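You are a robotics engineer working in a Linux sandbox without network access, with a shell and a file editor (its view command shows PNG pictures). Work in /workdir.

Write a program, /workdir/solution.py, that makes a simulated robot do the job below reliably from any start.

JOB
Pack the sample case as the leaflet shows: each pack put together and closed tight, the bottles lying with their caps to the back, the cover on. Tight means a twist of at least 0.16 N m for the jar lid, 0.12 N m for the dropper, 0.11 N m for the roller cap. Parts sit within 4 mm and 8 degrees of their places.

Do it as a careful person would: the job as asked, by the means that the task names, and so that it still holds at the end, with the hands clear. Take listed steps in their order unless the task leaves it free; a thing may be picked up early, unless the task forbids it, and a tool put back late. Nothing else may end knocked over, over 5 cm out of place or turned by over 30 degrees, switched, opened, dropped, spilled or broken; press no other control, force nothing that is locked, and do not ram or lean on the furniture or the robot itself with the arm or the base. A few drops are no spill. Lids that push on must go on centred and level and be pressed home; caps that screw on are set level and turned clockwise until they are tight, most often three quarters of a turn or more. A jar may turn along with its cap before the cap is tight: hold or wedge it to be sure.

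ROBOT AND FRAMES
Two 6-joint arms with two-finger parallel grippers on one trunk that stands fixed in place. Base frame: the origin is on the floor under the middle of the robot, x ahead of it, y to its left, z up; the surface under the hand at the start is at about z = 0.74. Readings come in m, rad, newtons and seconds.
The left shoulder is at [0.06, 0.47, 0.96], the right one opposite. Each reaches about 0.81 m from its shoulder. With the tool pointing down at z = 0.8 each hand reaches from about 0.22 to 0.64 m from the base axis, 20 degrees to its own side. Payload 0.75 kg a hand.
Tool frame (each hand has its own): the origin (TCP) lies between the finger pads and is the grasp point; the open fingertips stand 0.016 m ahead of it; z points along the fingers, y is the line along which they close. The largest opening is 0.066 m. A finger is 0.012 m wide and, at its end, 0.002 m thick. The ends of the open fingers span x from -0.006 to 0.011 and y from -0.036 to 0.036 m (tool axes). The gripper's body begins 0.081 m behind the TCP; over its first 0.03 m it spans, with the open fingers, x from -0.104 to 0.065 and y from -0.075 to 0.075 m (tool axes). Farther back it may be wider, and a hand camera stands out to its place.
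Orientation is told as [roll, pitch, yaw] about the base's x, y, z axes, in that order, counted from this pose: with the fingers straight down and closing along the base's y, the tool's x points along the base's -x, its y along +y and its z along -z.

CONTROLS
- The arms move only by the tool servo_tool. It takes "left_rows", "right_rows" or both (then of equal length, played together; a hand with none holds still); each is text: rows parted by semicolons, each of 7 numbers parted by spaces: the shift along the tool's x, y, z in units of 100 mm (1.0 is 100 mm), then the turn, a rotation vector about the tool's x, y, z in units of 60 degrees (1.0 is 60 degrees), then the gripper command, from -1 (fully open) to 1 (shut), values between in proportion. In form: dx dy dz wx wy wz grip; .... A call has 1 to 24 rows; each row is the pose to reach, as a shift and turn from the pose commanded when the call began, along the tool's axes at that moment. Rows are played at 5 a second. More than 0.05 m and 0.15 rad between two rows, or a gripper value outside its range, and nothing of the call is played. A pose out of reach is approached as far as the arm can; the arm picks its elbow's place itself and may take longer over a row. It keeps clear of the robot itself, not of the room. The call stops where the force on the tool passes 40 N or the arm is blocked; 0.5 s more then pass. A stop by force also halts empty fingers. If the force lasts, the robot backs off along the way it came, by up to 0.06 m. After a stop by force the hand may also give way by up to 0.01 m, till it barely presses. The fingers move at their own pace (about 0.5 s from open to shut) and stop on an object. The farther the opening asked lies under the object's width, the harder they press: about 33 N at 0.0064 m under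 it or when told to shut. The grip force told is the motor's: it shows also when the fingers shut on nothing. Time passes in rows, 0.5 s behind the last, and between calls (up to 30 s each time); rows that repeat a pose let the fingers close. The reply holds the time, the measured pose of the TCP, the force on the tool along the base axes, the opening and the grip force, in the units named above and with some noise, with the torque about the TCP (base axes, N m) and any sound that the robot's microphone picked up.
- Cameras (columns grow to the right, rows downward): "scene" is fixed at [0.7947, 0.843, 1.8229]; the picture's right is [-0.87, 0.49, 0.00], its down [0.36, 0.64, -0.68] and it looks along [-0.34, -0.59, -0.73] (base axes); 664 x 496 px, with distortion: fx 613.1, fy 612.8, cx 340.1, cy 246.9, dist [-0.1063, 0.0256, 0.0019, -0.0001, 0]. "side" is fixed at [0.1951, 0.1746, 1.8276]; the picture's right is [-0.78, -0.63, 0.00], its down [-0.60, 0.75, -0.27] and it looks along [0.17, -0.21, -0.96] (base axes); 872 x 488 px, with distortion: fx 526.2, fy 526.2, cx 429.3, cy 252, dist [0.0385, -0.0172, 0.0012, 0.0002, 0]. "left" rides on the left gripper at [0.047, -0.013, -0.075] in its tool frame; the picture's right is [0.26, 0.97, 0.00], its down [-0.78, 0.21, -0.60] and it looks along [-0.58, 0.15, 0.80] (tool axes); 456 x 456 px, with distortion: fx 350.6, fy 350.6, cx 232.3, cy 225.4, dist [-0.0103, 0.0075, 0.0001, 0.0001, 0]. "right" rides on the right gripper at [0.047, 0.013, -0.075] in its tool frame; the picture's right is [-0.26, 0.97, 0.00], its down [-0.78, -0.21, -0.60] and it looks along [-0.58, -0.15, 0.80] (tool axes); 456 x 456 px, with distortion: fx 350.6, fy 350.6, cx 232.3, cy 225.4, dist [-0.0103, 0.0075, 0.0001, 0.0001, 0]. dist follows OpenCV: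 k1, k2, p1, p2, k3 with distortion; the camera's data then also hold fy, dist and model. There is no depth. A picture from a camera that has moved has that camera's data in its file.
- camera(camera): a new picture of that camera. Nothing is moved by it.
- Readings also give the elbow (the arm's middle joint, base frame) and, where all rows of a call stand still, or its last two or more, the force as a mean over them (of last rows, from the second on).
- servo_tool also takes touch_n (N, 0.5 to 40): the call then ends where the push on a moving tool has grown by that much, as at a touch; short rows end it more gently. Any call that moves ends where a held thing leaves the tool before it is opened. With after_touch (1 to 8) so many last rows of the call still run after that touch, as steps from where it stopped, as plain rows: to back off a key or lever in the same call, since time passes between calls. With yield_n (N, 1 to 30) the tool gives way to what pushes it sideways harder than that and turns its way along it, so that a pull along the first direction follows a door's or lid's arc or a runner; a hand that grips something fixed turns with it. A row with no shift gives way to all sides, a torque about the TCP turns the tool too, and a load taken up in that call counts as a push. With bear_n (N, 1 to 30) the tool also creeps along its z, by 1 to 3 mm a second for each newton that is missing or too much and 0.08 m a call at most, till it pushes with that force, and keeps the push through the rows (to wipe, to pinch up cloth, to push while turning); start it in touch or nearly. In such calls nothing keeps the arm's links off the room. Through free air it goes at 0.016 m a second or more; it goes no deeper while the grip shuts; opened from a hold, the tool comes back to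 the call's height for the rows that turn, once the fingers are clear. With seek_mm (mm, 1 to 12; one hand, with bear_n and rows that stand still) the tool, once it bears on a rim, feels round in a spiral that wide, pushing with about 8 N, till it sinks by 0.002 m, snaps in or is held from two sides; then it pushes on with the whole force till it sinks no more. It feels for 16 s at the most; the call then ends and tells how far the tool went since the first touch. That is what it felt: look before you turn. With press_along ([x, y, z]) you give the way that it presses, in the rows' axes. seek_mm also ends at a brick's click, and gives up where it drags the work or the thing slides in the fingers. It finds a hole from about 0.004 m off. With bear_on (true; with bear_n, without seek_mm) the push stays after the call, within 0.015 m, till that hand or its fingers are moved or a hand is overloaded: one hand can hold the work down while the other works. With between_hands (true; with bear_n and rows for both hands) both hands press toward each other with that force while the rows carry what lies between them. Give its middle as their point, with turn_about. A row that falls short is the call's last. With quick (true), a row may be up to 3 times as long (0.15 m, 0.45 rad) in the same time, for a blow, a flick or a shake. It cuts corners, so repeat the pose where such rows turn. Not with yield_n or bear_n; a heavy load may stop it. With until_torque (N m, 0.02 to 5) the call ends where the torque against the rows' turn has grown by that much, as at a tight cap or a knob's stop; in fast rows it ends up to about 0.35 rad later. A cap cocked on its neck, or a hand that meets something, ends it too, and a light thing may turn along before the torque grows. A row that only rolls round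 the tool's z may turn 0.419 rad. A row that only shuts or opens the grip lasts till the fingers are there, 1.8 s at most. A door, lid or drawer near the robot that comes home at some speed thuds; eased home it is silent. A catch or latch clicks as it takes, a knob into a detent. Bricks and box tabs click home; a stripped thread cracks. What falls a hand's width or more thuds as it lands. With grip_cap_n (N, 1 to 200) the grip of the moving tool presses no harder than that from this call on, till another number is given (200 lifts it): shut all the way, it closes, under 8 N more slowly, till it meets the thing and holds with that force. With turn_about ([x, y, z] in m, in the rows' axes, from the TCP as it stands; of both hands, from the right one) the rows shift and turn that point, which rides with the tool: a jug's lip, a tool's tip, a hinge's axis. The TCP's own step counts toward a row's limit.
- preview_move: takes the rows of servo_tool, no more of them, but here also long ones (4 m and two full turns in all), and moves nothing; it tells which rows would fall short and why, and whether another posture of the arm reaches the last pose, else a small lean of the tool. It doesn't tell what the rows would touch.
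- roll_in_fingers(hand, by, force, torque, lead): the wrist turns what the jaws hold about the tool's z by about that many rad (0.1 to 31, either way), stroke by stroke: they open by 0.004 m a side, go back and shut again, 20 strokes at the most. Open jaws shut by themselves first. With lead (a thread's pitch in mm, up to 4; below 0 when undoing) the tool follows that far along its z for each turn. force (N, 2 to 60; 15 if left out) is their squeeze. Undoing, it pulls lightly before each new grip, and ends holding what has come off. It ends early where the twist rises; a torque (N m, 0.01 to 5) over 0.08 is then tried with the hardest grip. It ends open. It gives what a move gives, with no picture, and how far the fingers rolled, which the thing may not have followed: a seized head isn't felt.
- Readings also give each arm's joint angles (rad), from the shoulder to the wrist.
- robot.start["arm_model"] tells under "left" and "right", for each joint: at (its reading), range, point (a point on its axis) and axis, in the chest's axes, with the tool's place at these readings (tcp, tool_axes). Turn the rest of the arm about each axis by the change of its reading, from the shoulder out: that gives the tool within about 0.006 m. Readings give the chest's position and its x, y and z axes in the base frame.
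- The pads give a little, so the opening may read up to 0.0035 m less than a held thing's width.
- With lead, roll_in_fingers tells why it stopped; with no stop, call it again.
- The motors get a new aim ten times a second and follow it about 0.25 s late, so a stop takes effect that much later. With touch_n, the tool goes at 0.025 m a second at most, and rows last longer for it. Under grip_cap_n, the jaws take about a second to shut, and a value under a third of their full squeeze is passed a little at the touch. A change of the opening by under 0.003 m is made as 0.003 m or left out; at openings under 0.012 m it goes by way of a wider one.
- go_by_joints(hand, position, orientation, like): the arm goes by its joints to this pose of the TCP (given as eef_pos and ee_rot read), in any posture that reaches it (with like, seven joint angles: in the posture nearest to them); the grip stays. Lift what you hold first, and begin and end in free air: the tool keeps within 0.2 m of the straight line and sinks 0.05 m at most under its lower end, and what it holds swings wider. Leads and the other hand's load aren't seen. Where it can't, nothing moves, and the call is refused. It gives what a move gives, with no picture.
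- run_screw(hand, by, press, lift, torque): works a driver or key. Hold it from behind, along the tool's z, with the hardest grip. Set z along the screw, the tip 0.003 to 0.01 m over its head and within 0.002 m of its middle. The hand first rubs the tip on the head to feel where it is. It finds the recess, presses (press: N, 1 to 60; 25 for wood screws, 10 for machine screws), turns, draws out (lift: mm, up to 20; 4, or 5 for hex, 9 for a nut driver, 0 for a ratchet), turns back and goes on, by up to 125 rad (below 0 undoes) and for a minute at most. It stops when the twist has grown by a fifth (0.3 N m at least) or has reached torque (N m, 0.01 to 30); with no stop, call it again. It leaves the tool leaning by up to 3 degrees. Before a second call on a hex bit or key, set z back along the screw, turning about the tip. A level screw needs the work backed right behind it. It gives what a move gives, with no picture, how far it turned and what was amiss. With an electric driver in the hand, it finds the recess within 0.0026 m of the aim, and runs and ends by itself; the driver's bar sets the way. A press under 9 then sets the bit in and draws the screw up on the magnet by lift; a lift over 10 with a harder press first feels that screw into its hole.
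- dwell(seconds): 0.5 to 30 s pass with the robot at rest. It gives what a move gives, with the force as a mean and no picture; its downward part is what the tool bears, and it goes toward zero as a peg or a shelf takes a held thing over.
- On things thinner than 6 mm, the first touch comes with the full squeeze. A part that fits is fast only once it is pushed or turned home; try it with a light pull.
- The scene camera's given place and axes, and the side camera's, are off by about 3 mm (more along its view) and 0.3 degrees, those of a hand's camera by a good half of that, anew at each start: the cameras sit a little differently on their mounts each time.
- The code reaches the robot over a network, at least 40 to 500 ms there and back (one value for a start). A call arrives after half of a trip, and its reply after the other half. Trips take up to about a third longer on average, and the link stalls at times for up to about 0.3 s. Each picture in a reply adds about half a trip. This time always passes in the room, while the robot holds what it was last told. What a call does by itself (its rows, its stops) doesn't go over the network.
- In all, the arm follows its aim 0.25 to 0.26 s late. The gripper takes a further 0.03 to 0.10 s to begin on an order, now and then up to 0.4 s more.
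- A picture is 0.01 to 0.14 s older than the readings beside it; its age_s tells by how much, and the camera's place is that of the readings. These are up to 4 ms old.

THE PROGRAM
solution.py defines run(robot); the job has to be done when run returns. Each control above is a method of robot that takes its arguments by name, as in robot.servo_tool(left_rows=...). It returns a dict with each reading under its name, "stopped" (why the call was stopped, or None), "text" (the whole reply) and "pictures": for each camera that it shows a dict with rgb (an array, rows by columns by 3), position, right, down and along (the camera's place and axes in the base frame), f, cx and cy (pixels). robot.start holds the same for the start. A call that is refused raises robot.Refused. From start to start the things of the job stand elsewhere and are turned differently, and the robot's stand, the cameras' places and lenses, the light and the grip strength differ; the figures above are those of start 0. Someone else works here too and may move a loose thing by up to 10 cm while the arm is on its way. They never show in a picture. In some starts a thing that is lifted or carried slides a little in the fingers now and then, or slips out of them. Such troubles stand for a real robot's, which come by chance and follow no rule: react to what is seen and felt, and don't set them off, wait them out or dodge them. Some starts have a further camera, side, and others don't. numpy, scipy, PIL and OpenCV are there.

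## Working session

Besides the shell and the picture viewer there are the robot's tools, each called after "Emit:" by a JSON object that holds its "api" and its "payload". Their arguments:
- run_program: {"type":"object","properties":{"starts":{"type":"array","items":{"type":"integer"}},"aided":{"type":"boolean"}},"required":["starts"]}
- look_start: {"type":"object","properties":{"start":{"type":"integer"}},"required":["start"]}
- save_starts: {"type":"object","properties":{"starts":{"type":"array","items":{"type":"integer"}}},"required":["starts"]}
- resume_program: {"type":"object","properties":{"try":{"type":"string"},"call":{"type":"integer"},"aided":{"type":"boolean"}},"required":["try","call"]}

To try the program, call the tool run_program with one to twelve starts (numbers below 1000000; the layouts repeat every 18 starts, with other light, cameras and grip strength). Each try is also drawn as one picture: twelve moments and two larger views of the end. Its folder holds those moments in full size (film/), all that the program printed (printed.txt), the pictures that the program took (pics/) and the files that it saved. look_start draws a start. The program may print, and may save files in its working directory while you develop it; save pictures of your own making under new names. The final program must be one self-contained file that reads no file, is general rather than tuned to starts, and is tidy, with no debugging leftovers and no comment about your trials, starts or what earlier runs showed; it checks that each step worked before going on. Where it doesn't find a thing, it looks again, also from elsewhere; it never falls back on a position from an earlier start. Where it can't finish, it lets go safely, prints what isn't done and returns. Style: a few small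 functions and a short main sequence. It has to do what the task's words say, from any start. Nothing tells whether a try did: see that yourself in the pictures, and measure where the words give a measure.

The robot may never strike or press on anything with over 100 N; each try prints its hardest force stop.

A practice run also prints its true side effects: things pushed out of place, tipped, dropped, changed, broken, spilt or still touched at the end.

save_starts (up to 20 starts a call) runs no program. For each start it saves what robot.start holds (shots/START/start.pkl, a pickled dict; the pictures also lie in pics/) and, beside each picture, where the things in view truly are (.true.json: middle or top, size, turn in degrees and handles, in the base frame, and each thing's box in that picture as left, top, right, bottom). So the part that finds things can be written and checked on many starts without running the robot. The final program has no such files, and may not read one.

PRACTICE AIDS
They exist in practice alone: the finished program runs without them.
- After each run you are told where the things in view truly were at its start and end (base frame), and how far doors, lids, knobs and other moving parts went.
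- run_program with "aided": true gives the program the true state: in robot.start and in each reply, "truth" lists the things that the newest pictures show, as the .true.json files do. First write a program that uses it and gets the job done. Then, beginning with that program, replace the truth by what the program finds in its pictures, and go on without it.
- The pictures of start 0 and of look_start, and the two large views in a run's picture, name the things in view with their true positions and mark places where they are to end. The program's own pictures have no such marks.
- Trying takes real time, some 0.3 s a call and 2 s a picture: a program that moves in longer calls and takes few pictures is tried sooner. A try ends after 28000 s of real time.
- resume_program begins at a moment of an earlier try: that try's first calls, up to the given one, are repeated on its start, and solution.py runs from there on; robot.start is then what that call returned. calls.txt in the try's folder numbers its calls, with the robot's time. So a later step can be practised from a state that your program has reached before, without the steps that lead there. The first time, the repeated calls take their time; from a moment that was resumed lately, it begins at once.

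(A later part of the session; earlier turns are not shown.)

```bash
cd /workdir; ls; wc -l src/*.py; cat solution.py; cat exp.py; cat expbase.py; cat harness.py
```

```text
__pycache__
bench.py
cal005.pkl
casefits.pkl
collect1.py
crops.py
data.py
devrob.py
devvis.py
dims.py
dry.py
dry.txt
ed.py
exp.py
exp_cap.py
exp_jar.py
expbase.py
fitkin.py
harness.py
kin.py
last.sh
lib_dev.py
lk.py
looks.py
off.py
p1.py
pics
plot.py
rect.py
runs
sfm.py
sh.py
shots
solution.py
src
src_ctx7
start0
t1.py
t10.py
t11.py
t12.py
t13.py
t14.py
t15.py
t16.py
t17.py
t18.py
t19.py
t2.py
t20.py
t21.py
t22.py
t23.py
t24.py
t25.py
t26.py
t27.py
t28.py
t29.py
t3.py
t30.py
t31.py
t32.py
t33.py
t4.py
t5.py
t6.py
t7.py
t8.py
t9.py
view
  154 src/a_geom.py
   77 src/b_kin.py
  138 src/c_vision.py
  172 src/d_arm.py
   88 src/e_things.py
  164 src/f_cell.py
  124 src/g_calib.py
   99 src/h_measure.py
  316 src/i_skills.py
  266 src/j_joints.py
  319 src/k_find.py
  176 src/l_job.py
 2093 total
import sys; sys.path.insert(0,'/workdir')
import harness
def run(robot):
    g=dict(harness.sol.__dict__,H=harness); [exec(compile(open(f'/workdir/{f}.py').read(),f'/workdir/{f}.py','exec'),g) for f in ('expbase','exp')]
    try: g['go'](harness.begin(robot))
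    except Exception:
        import traceback; harness.crash()
def go(robot):
    cell=Cell(robot); get_ready(cell); H.save(cell,'ready')
    note('LOST',[t.name for t in cell.things.values() if not t.known])
_init=Cell.__init__
def _new(s,robot): _init(s,robot); H.STATE['cell']=s
Cell.__init__=_new
def resume(robot,path):
    cell=H.restore(robot,path); H.STATE['cell']=cell
    try: work(cell)
    except Trouble as t: note('GAVE UP',t); empty_hands(cell)
    for a in cell.arms: cell.park(a)
    note('END left:',[(a.__name__,n) for a,n in steps_left(cell)])
def truth(robot,*names):
    robot.camera(camera='scene')
    for n in names:
        t=robot.truth[n]; note('  TRUE',n,(np.array(t['centre'])*1000).round(),t['yaw'],t['tilt'],'' if t['call']==H.STATE['calls'] else 'OLD')
def snap(robot,cam,tag):
    cv2.imwrite(f's_{tag}.jpg',(255*(robot.camera(camera=cam)['pictures'][cam]['rgb'][...,::-1]/255)**.75).astype(np.uint8))
"""dev: loads the sources into one namespace, logs, checkpoints"""
import os
os.environ.setdefault('OPENBLAS_NUM_THREADS','1')
import sys,glob,pickle,time,types,traceback,json
import numpy as np,cv2
cv2.setNumThreads(1)
np.set_printoptions(suppress=True,linewidth=250)
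sol=types.ModuleType('sol'); sys.modules['sol']=sol
STATE=dict(calls=0,t=0,log=None,pics=0,cell=None,t0=time.time())
def note(*a):
    line=f"[{STATE['calls']} {STATE['t']:.0f}s cpu{time.process_time():.0f}] "+' '.join(str(x.round(2).tolist() if isinstance(x,np.ndarray) else round(float(x),3) if isinstance(x,(float,np.floating)) else x) for x in a)
    if STATE['log']: STATE['log'].write(line+'\n'); STATE['log'].flush()
    else: print(line)
sol.note=note; sol.H=sys.modules[__name__]
for f in sorted(glob.glob('/workdir/src/*.py')): exec(compile(open(f).read(),f,'exec'),sol.__dict__)
NAMES={'cream jar':'jar','inner cup':'cup','jar liner':'liner','jar lid':'lid','powder compact':'compact','case cover':'cover','roller insert':'insert','kitting board':'board','sample case':'case','dropper hanger':'hanger'}
class Spy:
    def __init__(s,robot): s.robot=robot; s.start=robot.start; s.Refused=robot.Refused; s.truth={}; s.take(robot.start); s.last=robot.start; s.picture=None
    def take(s,r):
        for t in r.get('truth',[]) or []:
            n=NAMES.get(t['name'],t['name']); old=s.truth.get(n)
            if 'pictures' in r and r['pictures'] or not old: s.truth[n]=dict(t,call=STATE['calls'])
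    def __getattr__(s,name):
        def f(**kw):
            STATE['calls']+=1
            try: r=getattr(s.robot,name)(**kw)
            except s.Refused as e:
                STATE['calls']-=1; note('  REFUSED',name,str(e),{k:np.round(v,3).tolist() if isinstance(v,list) else v[:60] if isinstance(v,str) else v for k,v in kw.items()},[(s.last[h+'_joint angles'],s.last[h+'_eef_pos']) for h in('left','right') if kw.get('hand',h)==h]); raise
            s.take(r); STATE['t']=r.get('time_s',STATE['t'])
            if 'time_s' in r:
                s.last=r
                extra=[l for l in r['text'].split('\n') if not l.startswith(('left_','right_','time_s','chest','truth')) and 'joints allow' not in l]
                if extra: note('  said',name,extra,[r[h+'_joint angles'] for h in('left','right')] if r.get('stopped') else '')
            else: s.picture=r['pictures'][kw['camera']]; STATE['pics']+=1
            return r
        return f
def begin(robot):
    STATE['log']=open('log.txt','w'); return Spy(robot)
def save(cell,tag):
    robot=cell.robot
    if not isinstance(robot,Spy): return
    cell.robot=None
    pickle.dump((cell,STATE['calls']),open(f"cp_{STATE['calls']:04d}_{tag}.pkl",'wb')); cell.robot=robot; note('==',tag)
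def restore(robot,path):
    cell,STATE['calls']=pickle.load(open(glob.glob('/workdir/runs/'+path)[0],'rb')); cell.robot=robot; cell.heard=''
    for a in cell.arms: a.read(robot.start)
    return cell
def check(cell,*things):
    robot=cell.robot
    if not isinstance(robot,Spy) or not robot.truth: return
    out=[]
    for th in things:
        t=robot.truth.get(th.name)
        if t and th.known:
            d=(th.middle-t['centre'])*1000; tilt=sol.angle(th.pose[:3,2],sol.Z)/sol.DEG
            out.append(f"{th.name} d={d.round(1).tolist()} tilt {tilt:.0f}/{t['tilt']:.0f}"+(f" yaw {np.degrees(np.arctan2(*th.pose[1::-1,2])):.0f}/{t['yaw']:.0f}" if tilt>10 else '')+('' if t['call']>=STATE['calls']-8 else ' OLD'))
    note('    true?',*out)
def true_pose(t,name):
    s=sol; h=t['size'][2]
    if name=='board': return s.shift([*t['centre'][:2],0.75])
    if name in('case','hanger'): return s.shift([*t['centre'][:2],0.75])
    T=s.shift(t['centre'])@s.turn(s.Z*t['yaw']*s.DEG)@s.turn(s.Y*t['tilt']*s.DEG)@s.shift([0,0,-h/2])
    return T@s.shift([0,0,0.052]) if name=='dropper' else T

import copyreg
def _shape(key): return SH[key]
SH=dict(sol.SHAPES,LEAFLET=sol.TABLE,TABLE=sol.TABLE,UNKNOWN=sol.UNKNOWN,STAND=sol.STAND); KEY={id(v):k for k,v in SH.items()}
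copyreg.pickle(sol.Shape,lambda s:(_shape,(KEY[id(s)],)) if id(s) in KEY else (object.__new__,(sol.Shape,),s.__dict__))
copyreg.pickle(sol.View,lambda v:(type(None),()))
_look=sol.Cell.look
def look(cell,arm=None):
    v=_look(cell,arm); robot=cell.robot
    if isinstance(robot,Spy):
        os.makedirs('looks',exist_ok=True); cell.robot=None; v.tag=f"{STATE['calls']:04d}"
        pickle.dump((cell,arm,robot.picture,robot.truth),open(f"looks/{v.tag}.pkl",'wb')); cell.robot=robot
    return v
sol.Cell.look=look
class Fake:
    Refused=KeyError
    def __init__(s,p): s.p=p
    def dwell(s,**k): return {}
    def camera(s,camera): return {'pictures':{camera:s.p}}
def replay(path):
    cell,arm,p,truth=pickle.load(open(path,'rb')); cell.robot=Fake(p); v=_look(cell,arm); v.truth=truth; v.tag=os.path.basename(path)[:-4]; return cell,v
def overlay(cell,v,things,k=2,half=None,at=None):
    from devvis import draw
    cell.furnish(v); p=v.project(sol.carry(things[0].seen(v),things[0].shape.middle) if at is None else at)
    return draw(sol.__dict__,v,[(t.shape,t.seen(v),[t]) for t in things],k,None if half is None else (*p,half))
def show(cell,v,things,tag,k=2,half=110):
    cv2.imwrite(f"s_{STATE['calls']:04d}_{tag}.jpg",overlay(cell,v,things,k,half)[...,::-1])

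def crash():
    t,e,tb=sys.exc_info(); note('CRASH',t.__name__,e,'|',' < '.join(f'{f.name}:{f.lineno}' for f in traceback.extract_tb(tb)[::-1]))
```

```bash
cd /workdir; cat src/k_find.py src/l_job.py
```

```text
# ---------------------------------------------------------------- finding things

def scan(view, shape, pose, shifts, blur, but=(), most=60):
    """For each shift of the shape from pose: the share of its outline that lies on edges."""
    seen = inv(view.pose) @ pose
    points, tangents = view.outline(shape, seen, but)
    keep = slice(None, None, 1 + len(points) // most)
    poses = np.repeat([seen], len(shifts), 0)
    poses[:, :3, 3] += shifts @ view.pose[:3, :3]
    return view.agreement((points[keep], tangents[keep]), poses, blur) / max(len(points[keep]), 20)


def sweep(cell, view, thing, pose, reach, turns):
    """Puts a big thing where the picture shows it, within reach (m) and turns (rad) of pose; tells if it is there."""
    shifts = grid(span(reach, 4 * MM), span(reach, 4 * MM), [0])
    best = max((score.max(), *shifts[score.argmax()], 0, 0, yaw) for yaw in span(turns, 4 * MM / thing.shape.radius)
               for score in [scan(view, thing.shape, pose @ turn(Z * yaw), shifts, 1.5, [thing], 150)])
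    thing.put(shift(best[1:4]) @ pose @ turn(best[4:]))
    if adjust(cell, [view], resting(cell, thing, 3), search=False)[0].share < 0.3:
        thing.lose()
    return thing.known


def find_case(cell):
    """Finds the board, the case and the leaflet with the scene camera, swinging the arms out of its way if need be."""
    board, case, leaflet = cell['board'], cell['case'], cell['leaflet']
    for waist in (0, 1.4, 0.7):
        for arm in cell.arms[::-1]:
            cell.travel(arm, arm.home - np.eye(6)[0] * waist * arm.side, alone=False)
        view = cell.look()
        if ((board.known or sweep(cell, view, board, shift([0.45, 0, BOARD_TOP]), 0.16, 8 * DEG))
                and sweep(cell, view, case, board.pose, 0.16, 25 * DEG)
                and (leaflet.known or sweep(cell, view, leaflet, board.pose @ shift(X * 0.25), 0.18, 15 * DEG))):
            return
    raise Trouble('found no case')


def look_at(cell, target, distances, merit, lowest=0.09, count=25):
    """A picture of a spot by the nearer hand that can take one, from the side that has the most merit."""
    def worth(arm, q):
        return merit(unit((arm.tool(q) @ arm.mount)[:3, 3] - target)) - 0.05 * norm(q - arm.goal)

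    for arm in sorted(cell.arms, key=lambda arm: norm(arm.shoulder[:3, 3] - target)):
        cell.park(cell.other(arm))
        cell.rise(arm)
        for farther in (1, 1.25):
            with cell.wary(lowest - 0.03):
                if options := looking_at(cell, arm, target, np.multiply(distances, farther), count, 1.0):
                    arm.grip = arm.grip if cell.held(arm) else WIDEST
                    cell.travel(arm, max(options, key=lambda q: worth(arm, q)))
                    return [cell.look(arm)]
    return []


def from_above(towards_eye):
    return -max(angle(towards_eye, Z), 0.45)


def look_closely(cell, target):
    """Two close pictures of a spot from different sides."""
    views = look_at(cell, target, (0.16, 0.21), from_above)
    return views + [other for view in views for other in look_at(
        cell, target, (0.16, 0.21), lambda towards_eye: min(0.8, angle(towards_eye, view.pose[:3, 3] - target)))]


def survey(cell):
    """Pictures of the whole board and the table round it."""
    spots = [(x * (-1) ** row, y, 0) for row, y in enumerate(np.linspace(-0.5, 0.5, 8)) for x in (-0.1, 0.12)]
    return [view for spot in carry(cell['board'].pose, spots) for view in look_at(cell, spot, (0.27, 0.33), from_above)]


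BLUE, GREY = np.array([80, 105, 125]), (-0.08, 0.04)
COLOURS = {
    'hanger': (-0.38, 0.48, 4.16), 'cup': (0.28, 0.12, 4.44), 'lid': (0.19, -0.19, 4.84), 'liner': (-0.09, 0.05, 5.53),
    'compact': (0.46, 0.43, 4.12), 'dropper bottle': (0.27, 0.05, 3.36), 'roller bottle': (-0.34, 0.77, 4.05),
    'perfume bottle': (-0.38, -0.07, 4.83), 'dropper': (-0.08, 0.04, 5.16), 'roller cap': (-0.07, 0.04, 3.79),
    'insert': (-0.08, 0.05, 5.25), 'perfume cap': (-0.06, 0, 5.1), 'jar': (-0.08, 0.04, 5.05),
}


def balance(cell, arm, views):
    """Sets the gains that make the board BLUE in a hand's camera."""
    spots, colours = carry(cell['board'].pose, grid(span(0.14, 0.02), span(0.42, 0.02), [0])), []
    for view in views:
        cell.furnish(view)
        points = carry(inv(view.pose), spots)
        colours.append(sample(view.rgb, view.project(points[view.inside(view.project(points)) & ~view.hidden(points)])))
    arm.gain = BLUE / np.median(np.vstack(colours), axis=0)


RIMS = {'jar': (26.2, 18), 'cup': (24, 28), 'liner': (23.6, 8), 'lid': (26.5, 16), 'perfume cap': (11.3, 27), 'cover': (11.7, 74)}
SPOTS = np.stack(np.meshgrid(np.arange(-0.16, 0.32, 0.005), np.arange(-0.64, 0.64, 0.005), [0], indexing='ij'), -1)[:, :, 0]


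def ground(cell, points):
    """The level of table, board or foam under these points."""
    def over(name):
        return (abs(carry(inv(cell[name].pose), points)[..., :2]) < cell[name].shape.corners.max(0)[:2]).all(-1)

    return np.where(over('case'), BOARD_TOP + FOAM_TOP * MM, np.where(over('board'), BOARD_TOP, TABLE_TOP))


def cue_map(cell, views, height, cue):
    """The mean of cue(view, points) over the near views, for points at this height over each spot of the table."""
    spots = carry(cell['board'].pose, SPOTS.reshape(-1, 3))
    spots[:, 2] = ground(cell, spots) + height
    sums, counts = np.zeros((2, len(spots)))
    for view in views:
        points = carry(inv(view.pose), spots)
        near = np.flatnonzero(view.inside(view.project(points), 8) & (norm(points, axis=1) < 0.5)
                              & (unit(view.pose[:3, 3] - spots)[:, 2] > 0.55))
        near = near[~view.hidden(points[near], extra=2 * MM)]
        if len(near):
            sums[near] += cue(view, points[near])
            counts[near] += 1
    return (sums / (counts + 0.5)).reshape(SPOTS.shape[:2])


def colour_map(cell, views, colour, height, size):
    """How much each spot looks like the middle of a patch of this colour and size."""
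    def likeness(view, points):
        red, green, blue = np.log(sample(cv2.blur(view.rgb, (3, 3)), view.project(points)) * view.arm.gain + 12).T
        return np.exp(-0.5 * (((np.c_[red - green, blue - green, green] - colour) / spread) ** 2).sum(1))

    spread = [0.05 + 0.2 * norm(np.subtract(colour[:2], GREY))] * 2 + [0.45]
    alike = cue_map(cell, views, height, likeness)
    return cv2.GaussianBlur(alike, (0, 0), size / 0.01) - cv2.GaussianBlur(alike, (0, 0), size / 0.004)


def rim_map(cell, views, radius, height):
    """How clearly there is a level circle of this radius round each spot."""
    rim = ring(radius, 0, count=20)

    def roundness(view, points):
        poses = np.repeat([inv(view.pose)], len(points), 0)
        poses[:, :3, 3] = points
        return np.max([view.agreement((rim + nudge, np.cross(rim, Z)), poses, 1.5)
                       for nudge in grid([-1.25, 1.25], [-1.25, 1.25], [0]) * MM], axis=0) / len(rim)

    return cue_map(cell, views, height, roundness)


def likely_spots(cell, thing, views):
    """The free places on the table where the pictures most look like a thing."""
    for view in views:
        cell.furnish(view)
    low, size, high = np.sort(np.ptp(thing.shape.corners, axis=0)) / 2
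    maps = [rim_map(cell, views, *np.multiply(RIMS[thing.name], MM))] if thing.name in RIMS else []
    if thing.name in COLOURS:
        maps.append(np.maximum(*(colour_map(cell, views, COLOURS[thing.name], z, size) for z in (low, high))))
    found = []
    for scores in maps:
        for other in cell.known():
            if other.name not in ('board', 'case') and other.root not in cell.arms:
                corners = (carry(inv(cell['board'].pose) @ other.pose, other.shape.corners) - SPOTS[0, 0]) / 0.005
                cv2.fillConvexPoly(scores, cv2.convexHull(np.int32(corners[:, [1, 0]].round())), 0)
        for least in [0.35 * scores.max()] * 4:
            if scores.max() > least:
                spot = SPOTS.reshape(-1, 3)[scores.argmax()]
                scores[norm(SPOTS - spot, axis=2) < 0.03] = 0
                found += [spot] * all(norm(spot - known) > 0.012 for known in found)
    return carry(cell['board'].pose, np.reshape(found, (-1, 3)))


def whole(cell, thing):
    """The shape of a thing with all that is on it."""
    parts = [piece + Z * part.local[2, 3] / MM for part in cell.on(thing) if part is not thing for piece in part.shape.pieces]
    return Shape(*thing.shape.pieces, *parts, step=3) if parts else thing.shape


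def stances(cell, name, shape, spot):
    """Poses in which a shape may rest with its middle over a spot, listed by how far it is tipped (degrees)."""
    levels = np.unique(ground(cell, spot + ring(shape.radius + 5 * MM, 0, count=8)))
    width, _, height = np.ptp(shape.corners, axis=0)
    if name in ('hanger', 'cover'):
        options = [0] + [1] * (len(levels) > 1)
    else:
        options = [90] + [0] * (name != 'dropper') + [180] * ('bottle' not in name and name != 'dropper')
        options += [] if len(levels) == 1 and name not in ('insert', 'dropper') else [15, 30] if width > height else [75, 105]
    found = {}
    for tipped in options:
        lever = shape.radius * (np.sin(tipped * DEG) if shape.round else 1)
        yaws = np.linspace(0, 2 * np.pi, int(2 * np.pi * lever / min(0.006, shape.radius / 4)) + 1, endpoint=False)
        for level in levels:
            found[tipped, level] = [screw([*spot[:2], level, 0, 0, yaw]) @ stance(shape, tipped)
                                    for yaw in yaws if 1 < tipped < 180 or yaw < np.pi]
    return found


def showing(views, spot, count=5):
    """The nearest views that show a spot."""
    points = [carry(inv(view.pose), spot)[None] for view in views]
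    ranked = [(norm(point), k) for k, (view, point) in enumerate(zip(views, points))
              if view.inside(view.project(point), 20)[0] and not view.hidden(point, extra=4 * MM)[0]]
    return [views[k] for _, k in sorted(ranked)[:count]]


Guess = namedtuple('Guess', 'evidence pose parent', defaults=[None])


def best_guess(guesses):
    return max(guesses, key=lambda guess: guess.evidence, default=Guess(0, None))


def weigh(cell, thing, guess, views, tilt):
    """Fits a guess to the pictures and gives it their evidence; the thing stays unknown."""
    thing.put(guess.pose, guess.parent)
    freedom = Freedom(cell, thing, [2, 2, 0.3 + tilt / 3], [tilt, tilt, 5], shift(thing.middle))
    match, = adjust(cell, views, freedom, wobble=1, search=False)
    pose, thing.parent, thing.local = thing.pose, None, None
    for view in views:
        cell.furnish(view)
    return Guess(match.evidence * guess.evidence, pose, guess.parent)


def guess_near(cell, thing, spot, views):
    """The pose near a spot that the edges speak for most."""
    shape = whole(cell, thing)
    height = min(np.ptp(shape.corners, axis=0)) * (1.2 if thing.name == 'cover' else 0.5)
    views = showing(views, np.r_[spot[:2], ground(cell, spot) + height])
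    across = span(min(0.01 + 0.3 * shape.radius, 0.026), 0.002)
    shifts, firsts, others = grid(across, across, [0]), [], []
    for (tipped, _), poses in stances(cell, thing.name, shape, spot).items() if views else ():
        scores = np.array([sum(scan(view, shape, pose, shifts, 2.0, most=40) for view in views) for pose in poses])
        for found in (firsts, others, others):
            k, j = np.unravel_index(scores.argmax(), scores.shape)
            found.append((scores[k, j], tipped, shift(shifts[j]) @ poses[k]))
            scores[np.ix_([pose[:3, 2] @ poses[k][:3, 2] > 0.7 for pose in poses], norm(shifts - shifts[j], axis=1) < 0.003)] = 0
    return best_guess(weigh(cell, thing, Guess(1 if tipped in (0, 90) else 0.85, pose), views, 8 if tipped % 90 else 0.1)
                      for _, tipped, pose in firsts + sorted(others, key=lambda row: -row[0])[:4])


def guess_seated(cell, thing, views):
    """A guess that a lost thing is in its seat, if it was near that."""
    guesses = [Guess(1, cell['hanger'].pose @ HANGING, cell['hanger'])] if thing.name == 'dropper' and cell['hanger'].known else []
    if thing.name in SEATS and (base := cell[SEATS[thing.name].base]).known:
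        guesses.append(Guess(1, seats(cell, thing.name)[0], base))
    near = [guess for guess in guesses if thing.last is not None and norm((guess.pose - thing.last)[:2, 3]) < 0.06]
    return best_guess(guess._replace(evidence=weigh(cell, thing, guess, look_closely(cell, guess.pose[:3, 3]), 1).evidence)
                      for guess in near)


def end_shades(view, cap):
    """For the foot and the top of a cap: how squarely the view shows it, and its brightness beside the surroundings."""
    around = np.median(sample(view.rgb, view.project(carry(inv(view.pose), cap.middle + ring(0.03, -0.01)))))
    ends = [cap.seen(view) @ shift(Z * end * MM) for end in (0, 27)]
    return np.array([(side * unit(end[:3, 3]) @ end[:3, 2],
                      np.median(sample(view.rgb, view.project(carry(end, ring(3, 0) * MM)))) / (around + 1))
                     for side, end in zip((1, -1), ends)])


def turn_right_way(cell, cap):
    """Turns a lying cap end for end if its top is the darker one, which is the hole."""
    axis = cap.pose[:3, 2]
    views = [view for way in (axis, -axis) for view in
             look_at(cell, cap.middle, (0.17, 0.24), lambda towards_eye: 3 * min(towards_eye @ way, 0.75), 0.05, 100)]
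    if views:
        adjust(cell, views, resting(cell, cap), wobble=1)
    for k, view in enumerate(views):
        note('  ends', cap.name, end_shades(view, cap))
        H.show(cell, view, [cap], f'ends_{cap.name}{k}', 3, 50)


def find(cell, thing, views, enough):
    """Puts a thing where the views and closer looks show it, if there is enough evidence."""
    guesses = [guess_near(cell, thing, spot, views) for spot in likely_spots(cell, thing, views)]
    best = guess_seated(cell, thing, views)
    for guess in sorted(guesses, key=lambda guess: -guess.evidence)[:3]:
        if guess.evidence > max(0.3, 0.4 * best.evidence):
            thing.put(guess.pose)
            spot = thing.middle
            views += look_closely(cell, spot)
            thing.local = None
            for view in views:
                cell.furnish(view)
            best = best_guess([best, guess_near(cell, thing, spot, views)])
    note('found', thing.name, np.array([guess.evidence for guess in guesses]), best.evidence)
    if best.evidence > enough:
        thing.put(best.pose, best.parent)
        H.check(cell, thing)
    return thing.known


def orient_caps(cell, things):
    for thing in things:
        if thing.name.endswith(' cap') and thing in cell.loose() and abs(thing.pose[2, 2]) < 0.5:
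            turn_right_way(cell, thing)


def search(cell, thing):
    """Looks for a lost thing round where it was, and then all over the table."""
    if thing.name == 'case':
        return find_case(cell)
    spots = [] if thing.last is None else carry(thing.last, thing.shape.middle) * [1, 1, 0] + ring(0.06, BOARD_TOP, count=5)
    views = [view for spot in spots for view in look_at(cell, spot, (0.25, 0.3), from_above)]
    for enough in (3.5, 3, 2.2):
        if views and find(cell, thing, views, enough):
            return orient_caps(cell, [thing])
        views += survey(cell) if enough > 2.2 else []
    raise Trouble(f'cannot find the {thing.name}')


def review(cell, *things):
    """Looks whether the loose things round these are still where they were."""
    due = [other for other in cell.loose() if any(other.distance(thing.middle) < 0.22 for thing in things)]
    while due:
        first = min(due, key=lambda thing: thing.middle[1])
        spot = np.mean([thing.middle for thing in due if norm(thing.middle - first.middle) < 0.16], axis=0)
        for view in look_at(cell, spot, (0.27, 0.31), from_above):
            for thing in [thing for thing in due if view.inside(view.project(carry(thing.seen(view), thing.shape.middle)), 40)]:
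                local = thing.local
                match, = adjust(cell, [view], resting(cell, thing))
                thing.local = local
                if match.count > 20:
                    due.remove(thing)
                    confirm(thing, match)
        due = [thing for thing in due if thing is not first]


# ---------------------------------------------------------------- the job

SEARCH_ORDER = ['hanger', 'cup', 'compact', 'dropper bottle', 'roller bottle', 'perfume bottle', 'liner', 'lid', 'roller cap',
                'cover', 'insert', 'perfume cap', 'jar']
TWIST = {'lid': 0.16, 'dropper': 0.12, 'roller cap': 0.11}
PRESS = {'insert': (16, 10.5 * MM), 'perfume cap': (27, 8 * MM)}
HOME = {'lid': 22.5, 'dropper': 62, 'roller cap': 52, 'insert': 55, 'perfume cap': 60.5}


def stand_ready(cell, bottle, enough=0.1):
    """Stands a bottle where the right hand can work on its neck, from above and from the side."""
    def rate(pose):
        ways = [way_on_top(cell, cell.right, bottle, pose, height, 44 * MM) for height in (65, 125)]
        ways.append(best_way(cell, cell.right, [pose @ grip.pose for grip in grips(0, 70, [60], 6, ROUND[::2])],
                             lambda at: [raised(at, 40 * MM), backed(at)], 30 * MM, cell.on(bottle)))
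        return min(way.score if way else 0 for way in ways)

    for _ in range(3):
        upright = angle(bottle.pose[:3, 2], Z) < 3 * DEG and bottle.pose[2, 3] < BOARD_TOP + 5 * MM
        score = rate(bottle.pose) if upright else 0
        note('stand_ready', bottle.name, score)
        if score > enough or relocate(cell, bottle, 0, rate, score + 0.3) or score > 0.4:
            return
        if not relocate(cell, bottle, 90, lambda pose: 1.7 - 5 * norm(pose[:2, 3] - [0.42, -0.25]), 0.3) and not make_room(cell, bottle):
            break
    raise Trouble(f'found no place to stand the {bottle.name}')


def fetch(cell, arms, thing, goals, but):
    """Takes a thing so that it can be set at one of the goals; first shifts it or its neighbours if need be."""
    def plan_from(pose):
        return plan_move(cell, thing, holds(cell, arms, thing, grips_on(cell, thing, FITTING), pose), goals, but)

    def score_from(pose):
        return getattr(plan_from(pose), 'score', 0)

    for tipped in [tipped for tipped in rests(thing) if tipped < 180 and thing.parent is None]:
        if (score := score_from(thing.pose)) < 0.7:
            relocate(cell, thing, tipped, score_from, score + 0.3)
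    for _ in range(3):
        direct = plan_from(thing.pose)
        if plans := [direct] if direct else holds(cell, cell.arms, thing, grips_on(cell, thing, CARRYING) + FOOT[thing.name], thing.pose):
            grasp(cell, thing, plans[0])
            lift_off(cell, plans[0].arm, thing)
            return direct or regrip(cell, thing, goals, but)
        if not make_room(cell, thing):
            break
    raise Trouble(f'found no way to take the {thing.name}')


def put_in(cell, thing):
    base = cell[SEATS[thing.name].base]
    empty_hands(cell, but=thing)
    if thing.root not in cell.arms:
        review(cell, thing, base)
    if 'bottle' in base.name:
        stand_ready(cell, base, 1.1)
    goals, but = seats(cell, thing.name), cell.on(base.root)
    if thing.root not in cell.arms:
        fetch(cell, [cell.right] if 'bottle' in base.name else cell.arms, thing, goals, but)
    elif not way_down(cell, thing.root, thing, present_grip(thing), goals, but):
        regrip(cell, thing, goals, but)
    mate(cell, thing)


def press_home(cell, thing):
    empty_hands(cell)
    stand_ready(cell, thing.parent)
    press_in(cell, cell.right, thing, *PRESS[thing.name])
    thing.local, thing.tight = shift(Z * HOME[thing.name] * MM), True


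def screw_tight(cell, cap):
    pack = cap.parent
    arm = cell.left if pack.name == 'jar' else cell.right
    empty_hands(cell)
    if pack.name != 'jar':
        stand_ready(cell, pack)
    run_down(cell, arm, cap)
    local = tighten(cell, cap, TWIST[cap.name])
    cap.local, cap.tight = shift(Z * HOME[cap.name] * MM), True
    if pack.name != 'jar':
        pack.parent, pack.local = cell.other(arm), local
    release(cell.other(pack.root))


JOB = [
    (put_in, 'jar'), (put_in, 'cup'), (put_in, 'liner'), (put_in, 'lid'), (screw_tight, 'lid'),
    (put_in, 'dropper'), (screw_tight, 'dropper'), (put_in, 'dropper bottle'),
    (put_in, 'insert'), (press_home, 'insert'), (put_in, 'roller cap'), (screw_tight, 'roller cap'), (put_in, 'roller bottle'),
    (put_in, 'perfume cap'), (press_home, 'perfume cap'), (put_in, 'perfume bottle'),
    (put_in, 'compact'), (put_in, 'cover'),
]


def steps_left(cell):
    return [(action, name) for action, name in JOB
            if not (cell[name].parent is cell[SEATS[name].base] if action is put_in else cell[name].tight)]


def back_off(cell):
    """After trouble: opens the empty hands and takes both hands clear of what they may touch."""
    for arm in sorted(cell.arms, key=lambda arm: bool(cell.held(arm))):
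        arm.push = np.zeros(3)
        with suppress(Trouble):
            if thing := cell.held(arm):
                if arm.pose[2, 3] < BOARD_TOP + 0.14:
                    arm.move(raised(arm.aim, lift(thing)), 0.05)
            elif arm.holding or arm.pose[2, 3] < BOARD_TOP + 0.12 or cell.clearance(arm, [arm.q]) < 10 * MM:
                release(arm)
        with suppress(Trouble):
            arm.anchor()


def persist(cell, action, *arguments):
    for _ in range(2):
        try:
            return action(cell, *arguments)
        except Trouble as trouble:
            note('TROUBLE', trouble)
            back_off(cell)
    return action(cell, *arguments)


def get_ready(cell):
    """Finds the case, calibrates the arms on it and finds the parts."""
    with cell.wary(0.112):
        for arm in cell.arms:
            arm.anchor()
        persist(cell, find_case)
        views = persist(cell, calibrate, cell.left) + persist(cell, calibrate, cell.right) + persist(cell, survey)
    for arm in cell.arms:
        balance(cell, arm, [view for view in views if view.arm is arm])
    H.save(cell, 'surveyed')
    cell['dropper'].parent, cell['dropper'].local = cell['hanger'], HANGING
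    for name in SEARCH_ORDER:
        persist(cell, find, cell[name], views, 2.5)
    persist(cell, orient_caps, cell.known())


def work(cell):
    """Does the steps in their order; after trouble it finds what has gone astray and goes on from how things stand."""
    failures = Counter()
    while left := steps_left(cell):
        action, name = step = left[0]
        try:
            for thing in cell.things.values():
                if thing.local is None:
                    search(cell, thing)
            if steps_left(cell)[:1] == [step]:
                H.save(cell, f'{action.__name__}_{name}'.replace(' ', '_'))
                if failures[step] % 3 == 2:
                    empty_hands(cell)
                action(cell, cell[name])
        except Trouble as trouble:
            note('TROUBLE', trouble)
            failures[step] += 1
            back_off(cell)
            if failures[step] > 6:
                raise


def run(robot):
    cell = Cell(robot)
    try:
        get_ready(cell)
        work(cell)
    except Trouble as trouble:
        print(f'Stopped: {trouble}. Not done:', ', '.join(f'{action.__name__} ({name})' for action, name in steps_left(cell)))
        with suppress(Trouble):
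            empty_hands(cell)
    for arm in cell.arms:
        with suppress(Trouble):
            cell.park(arm)
```

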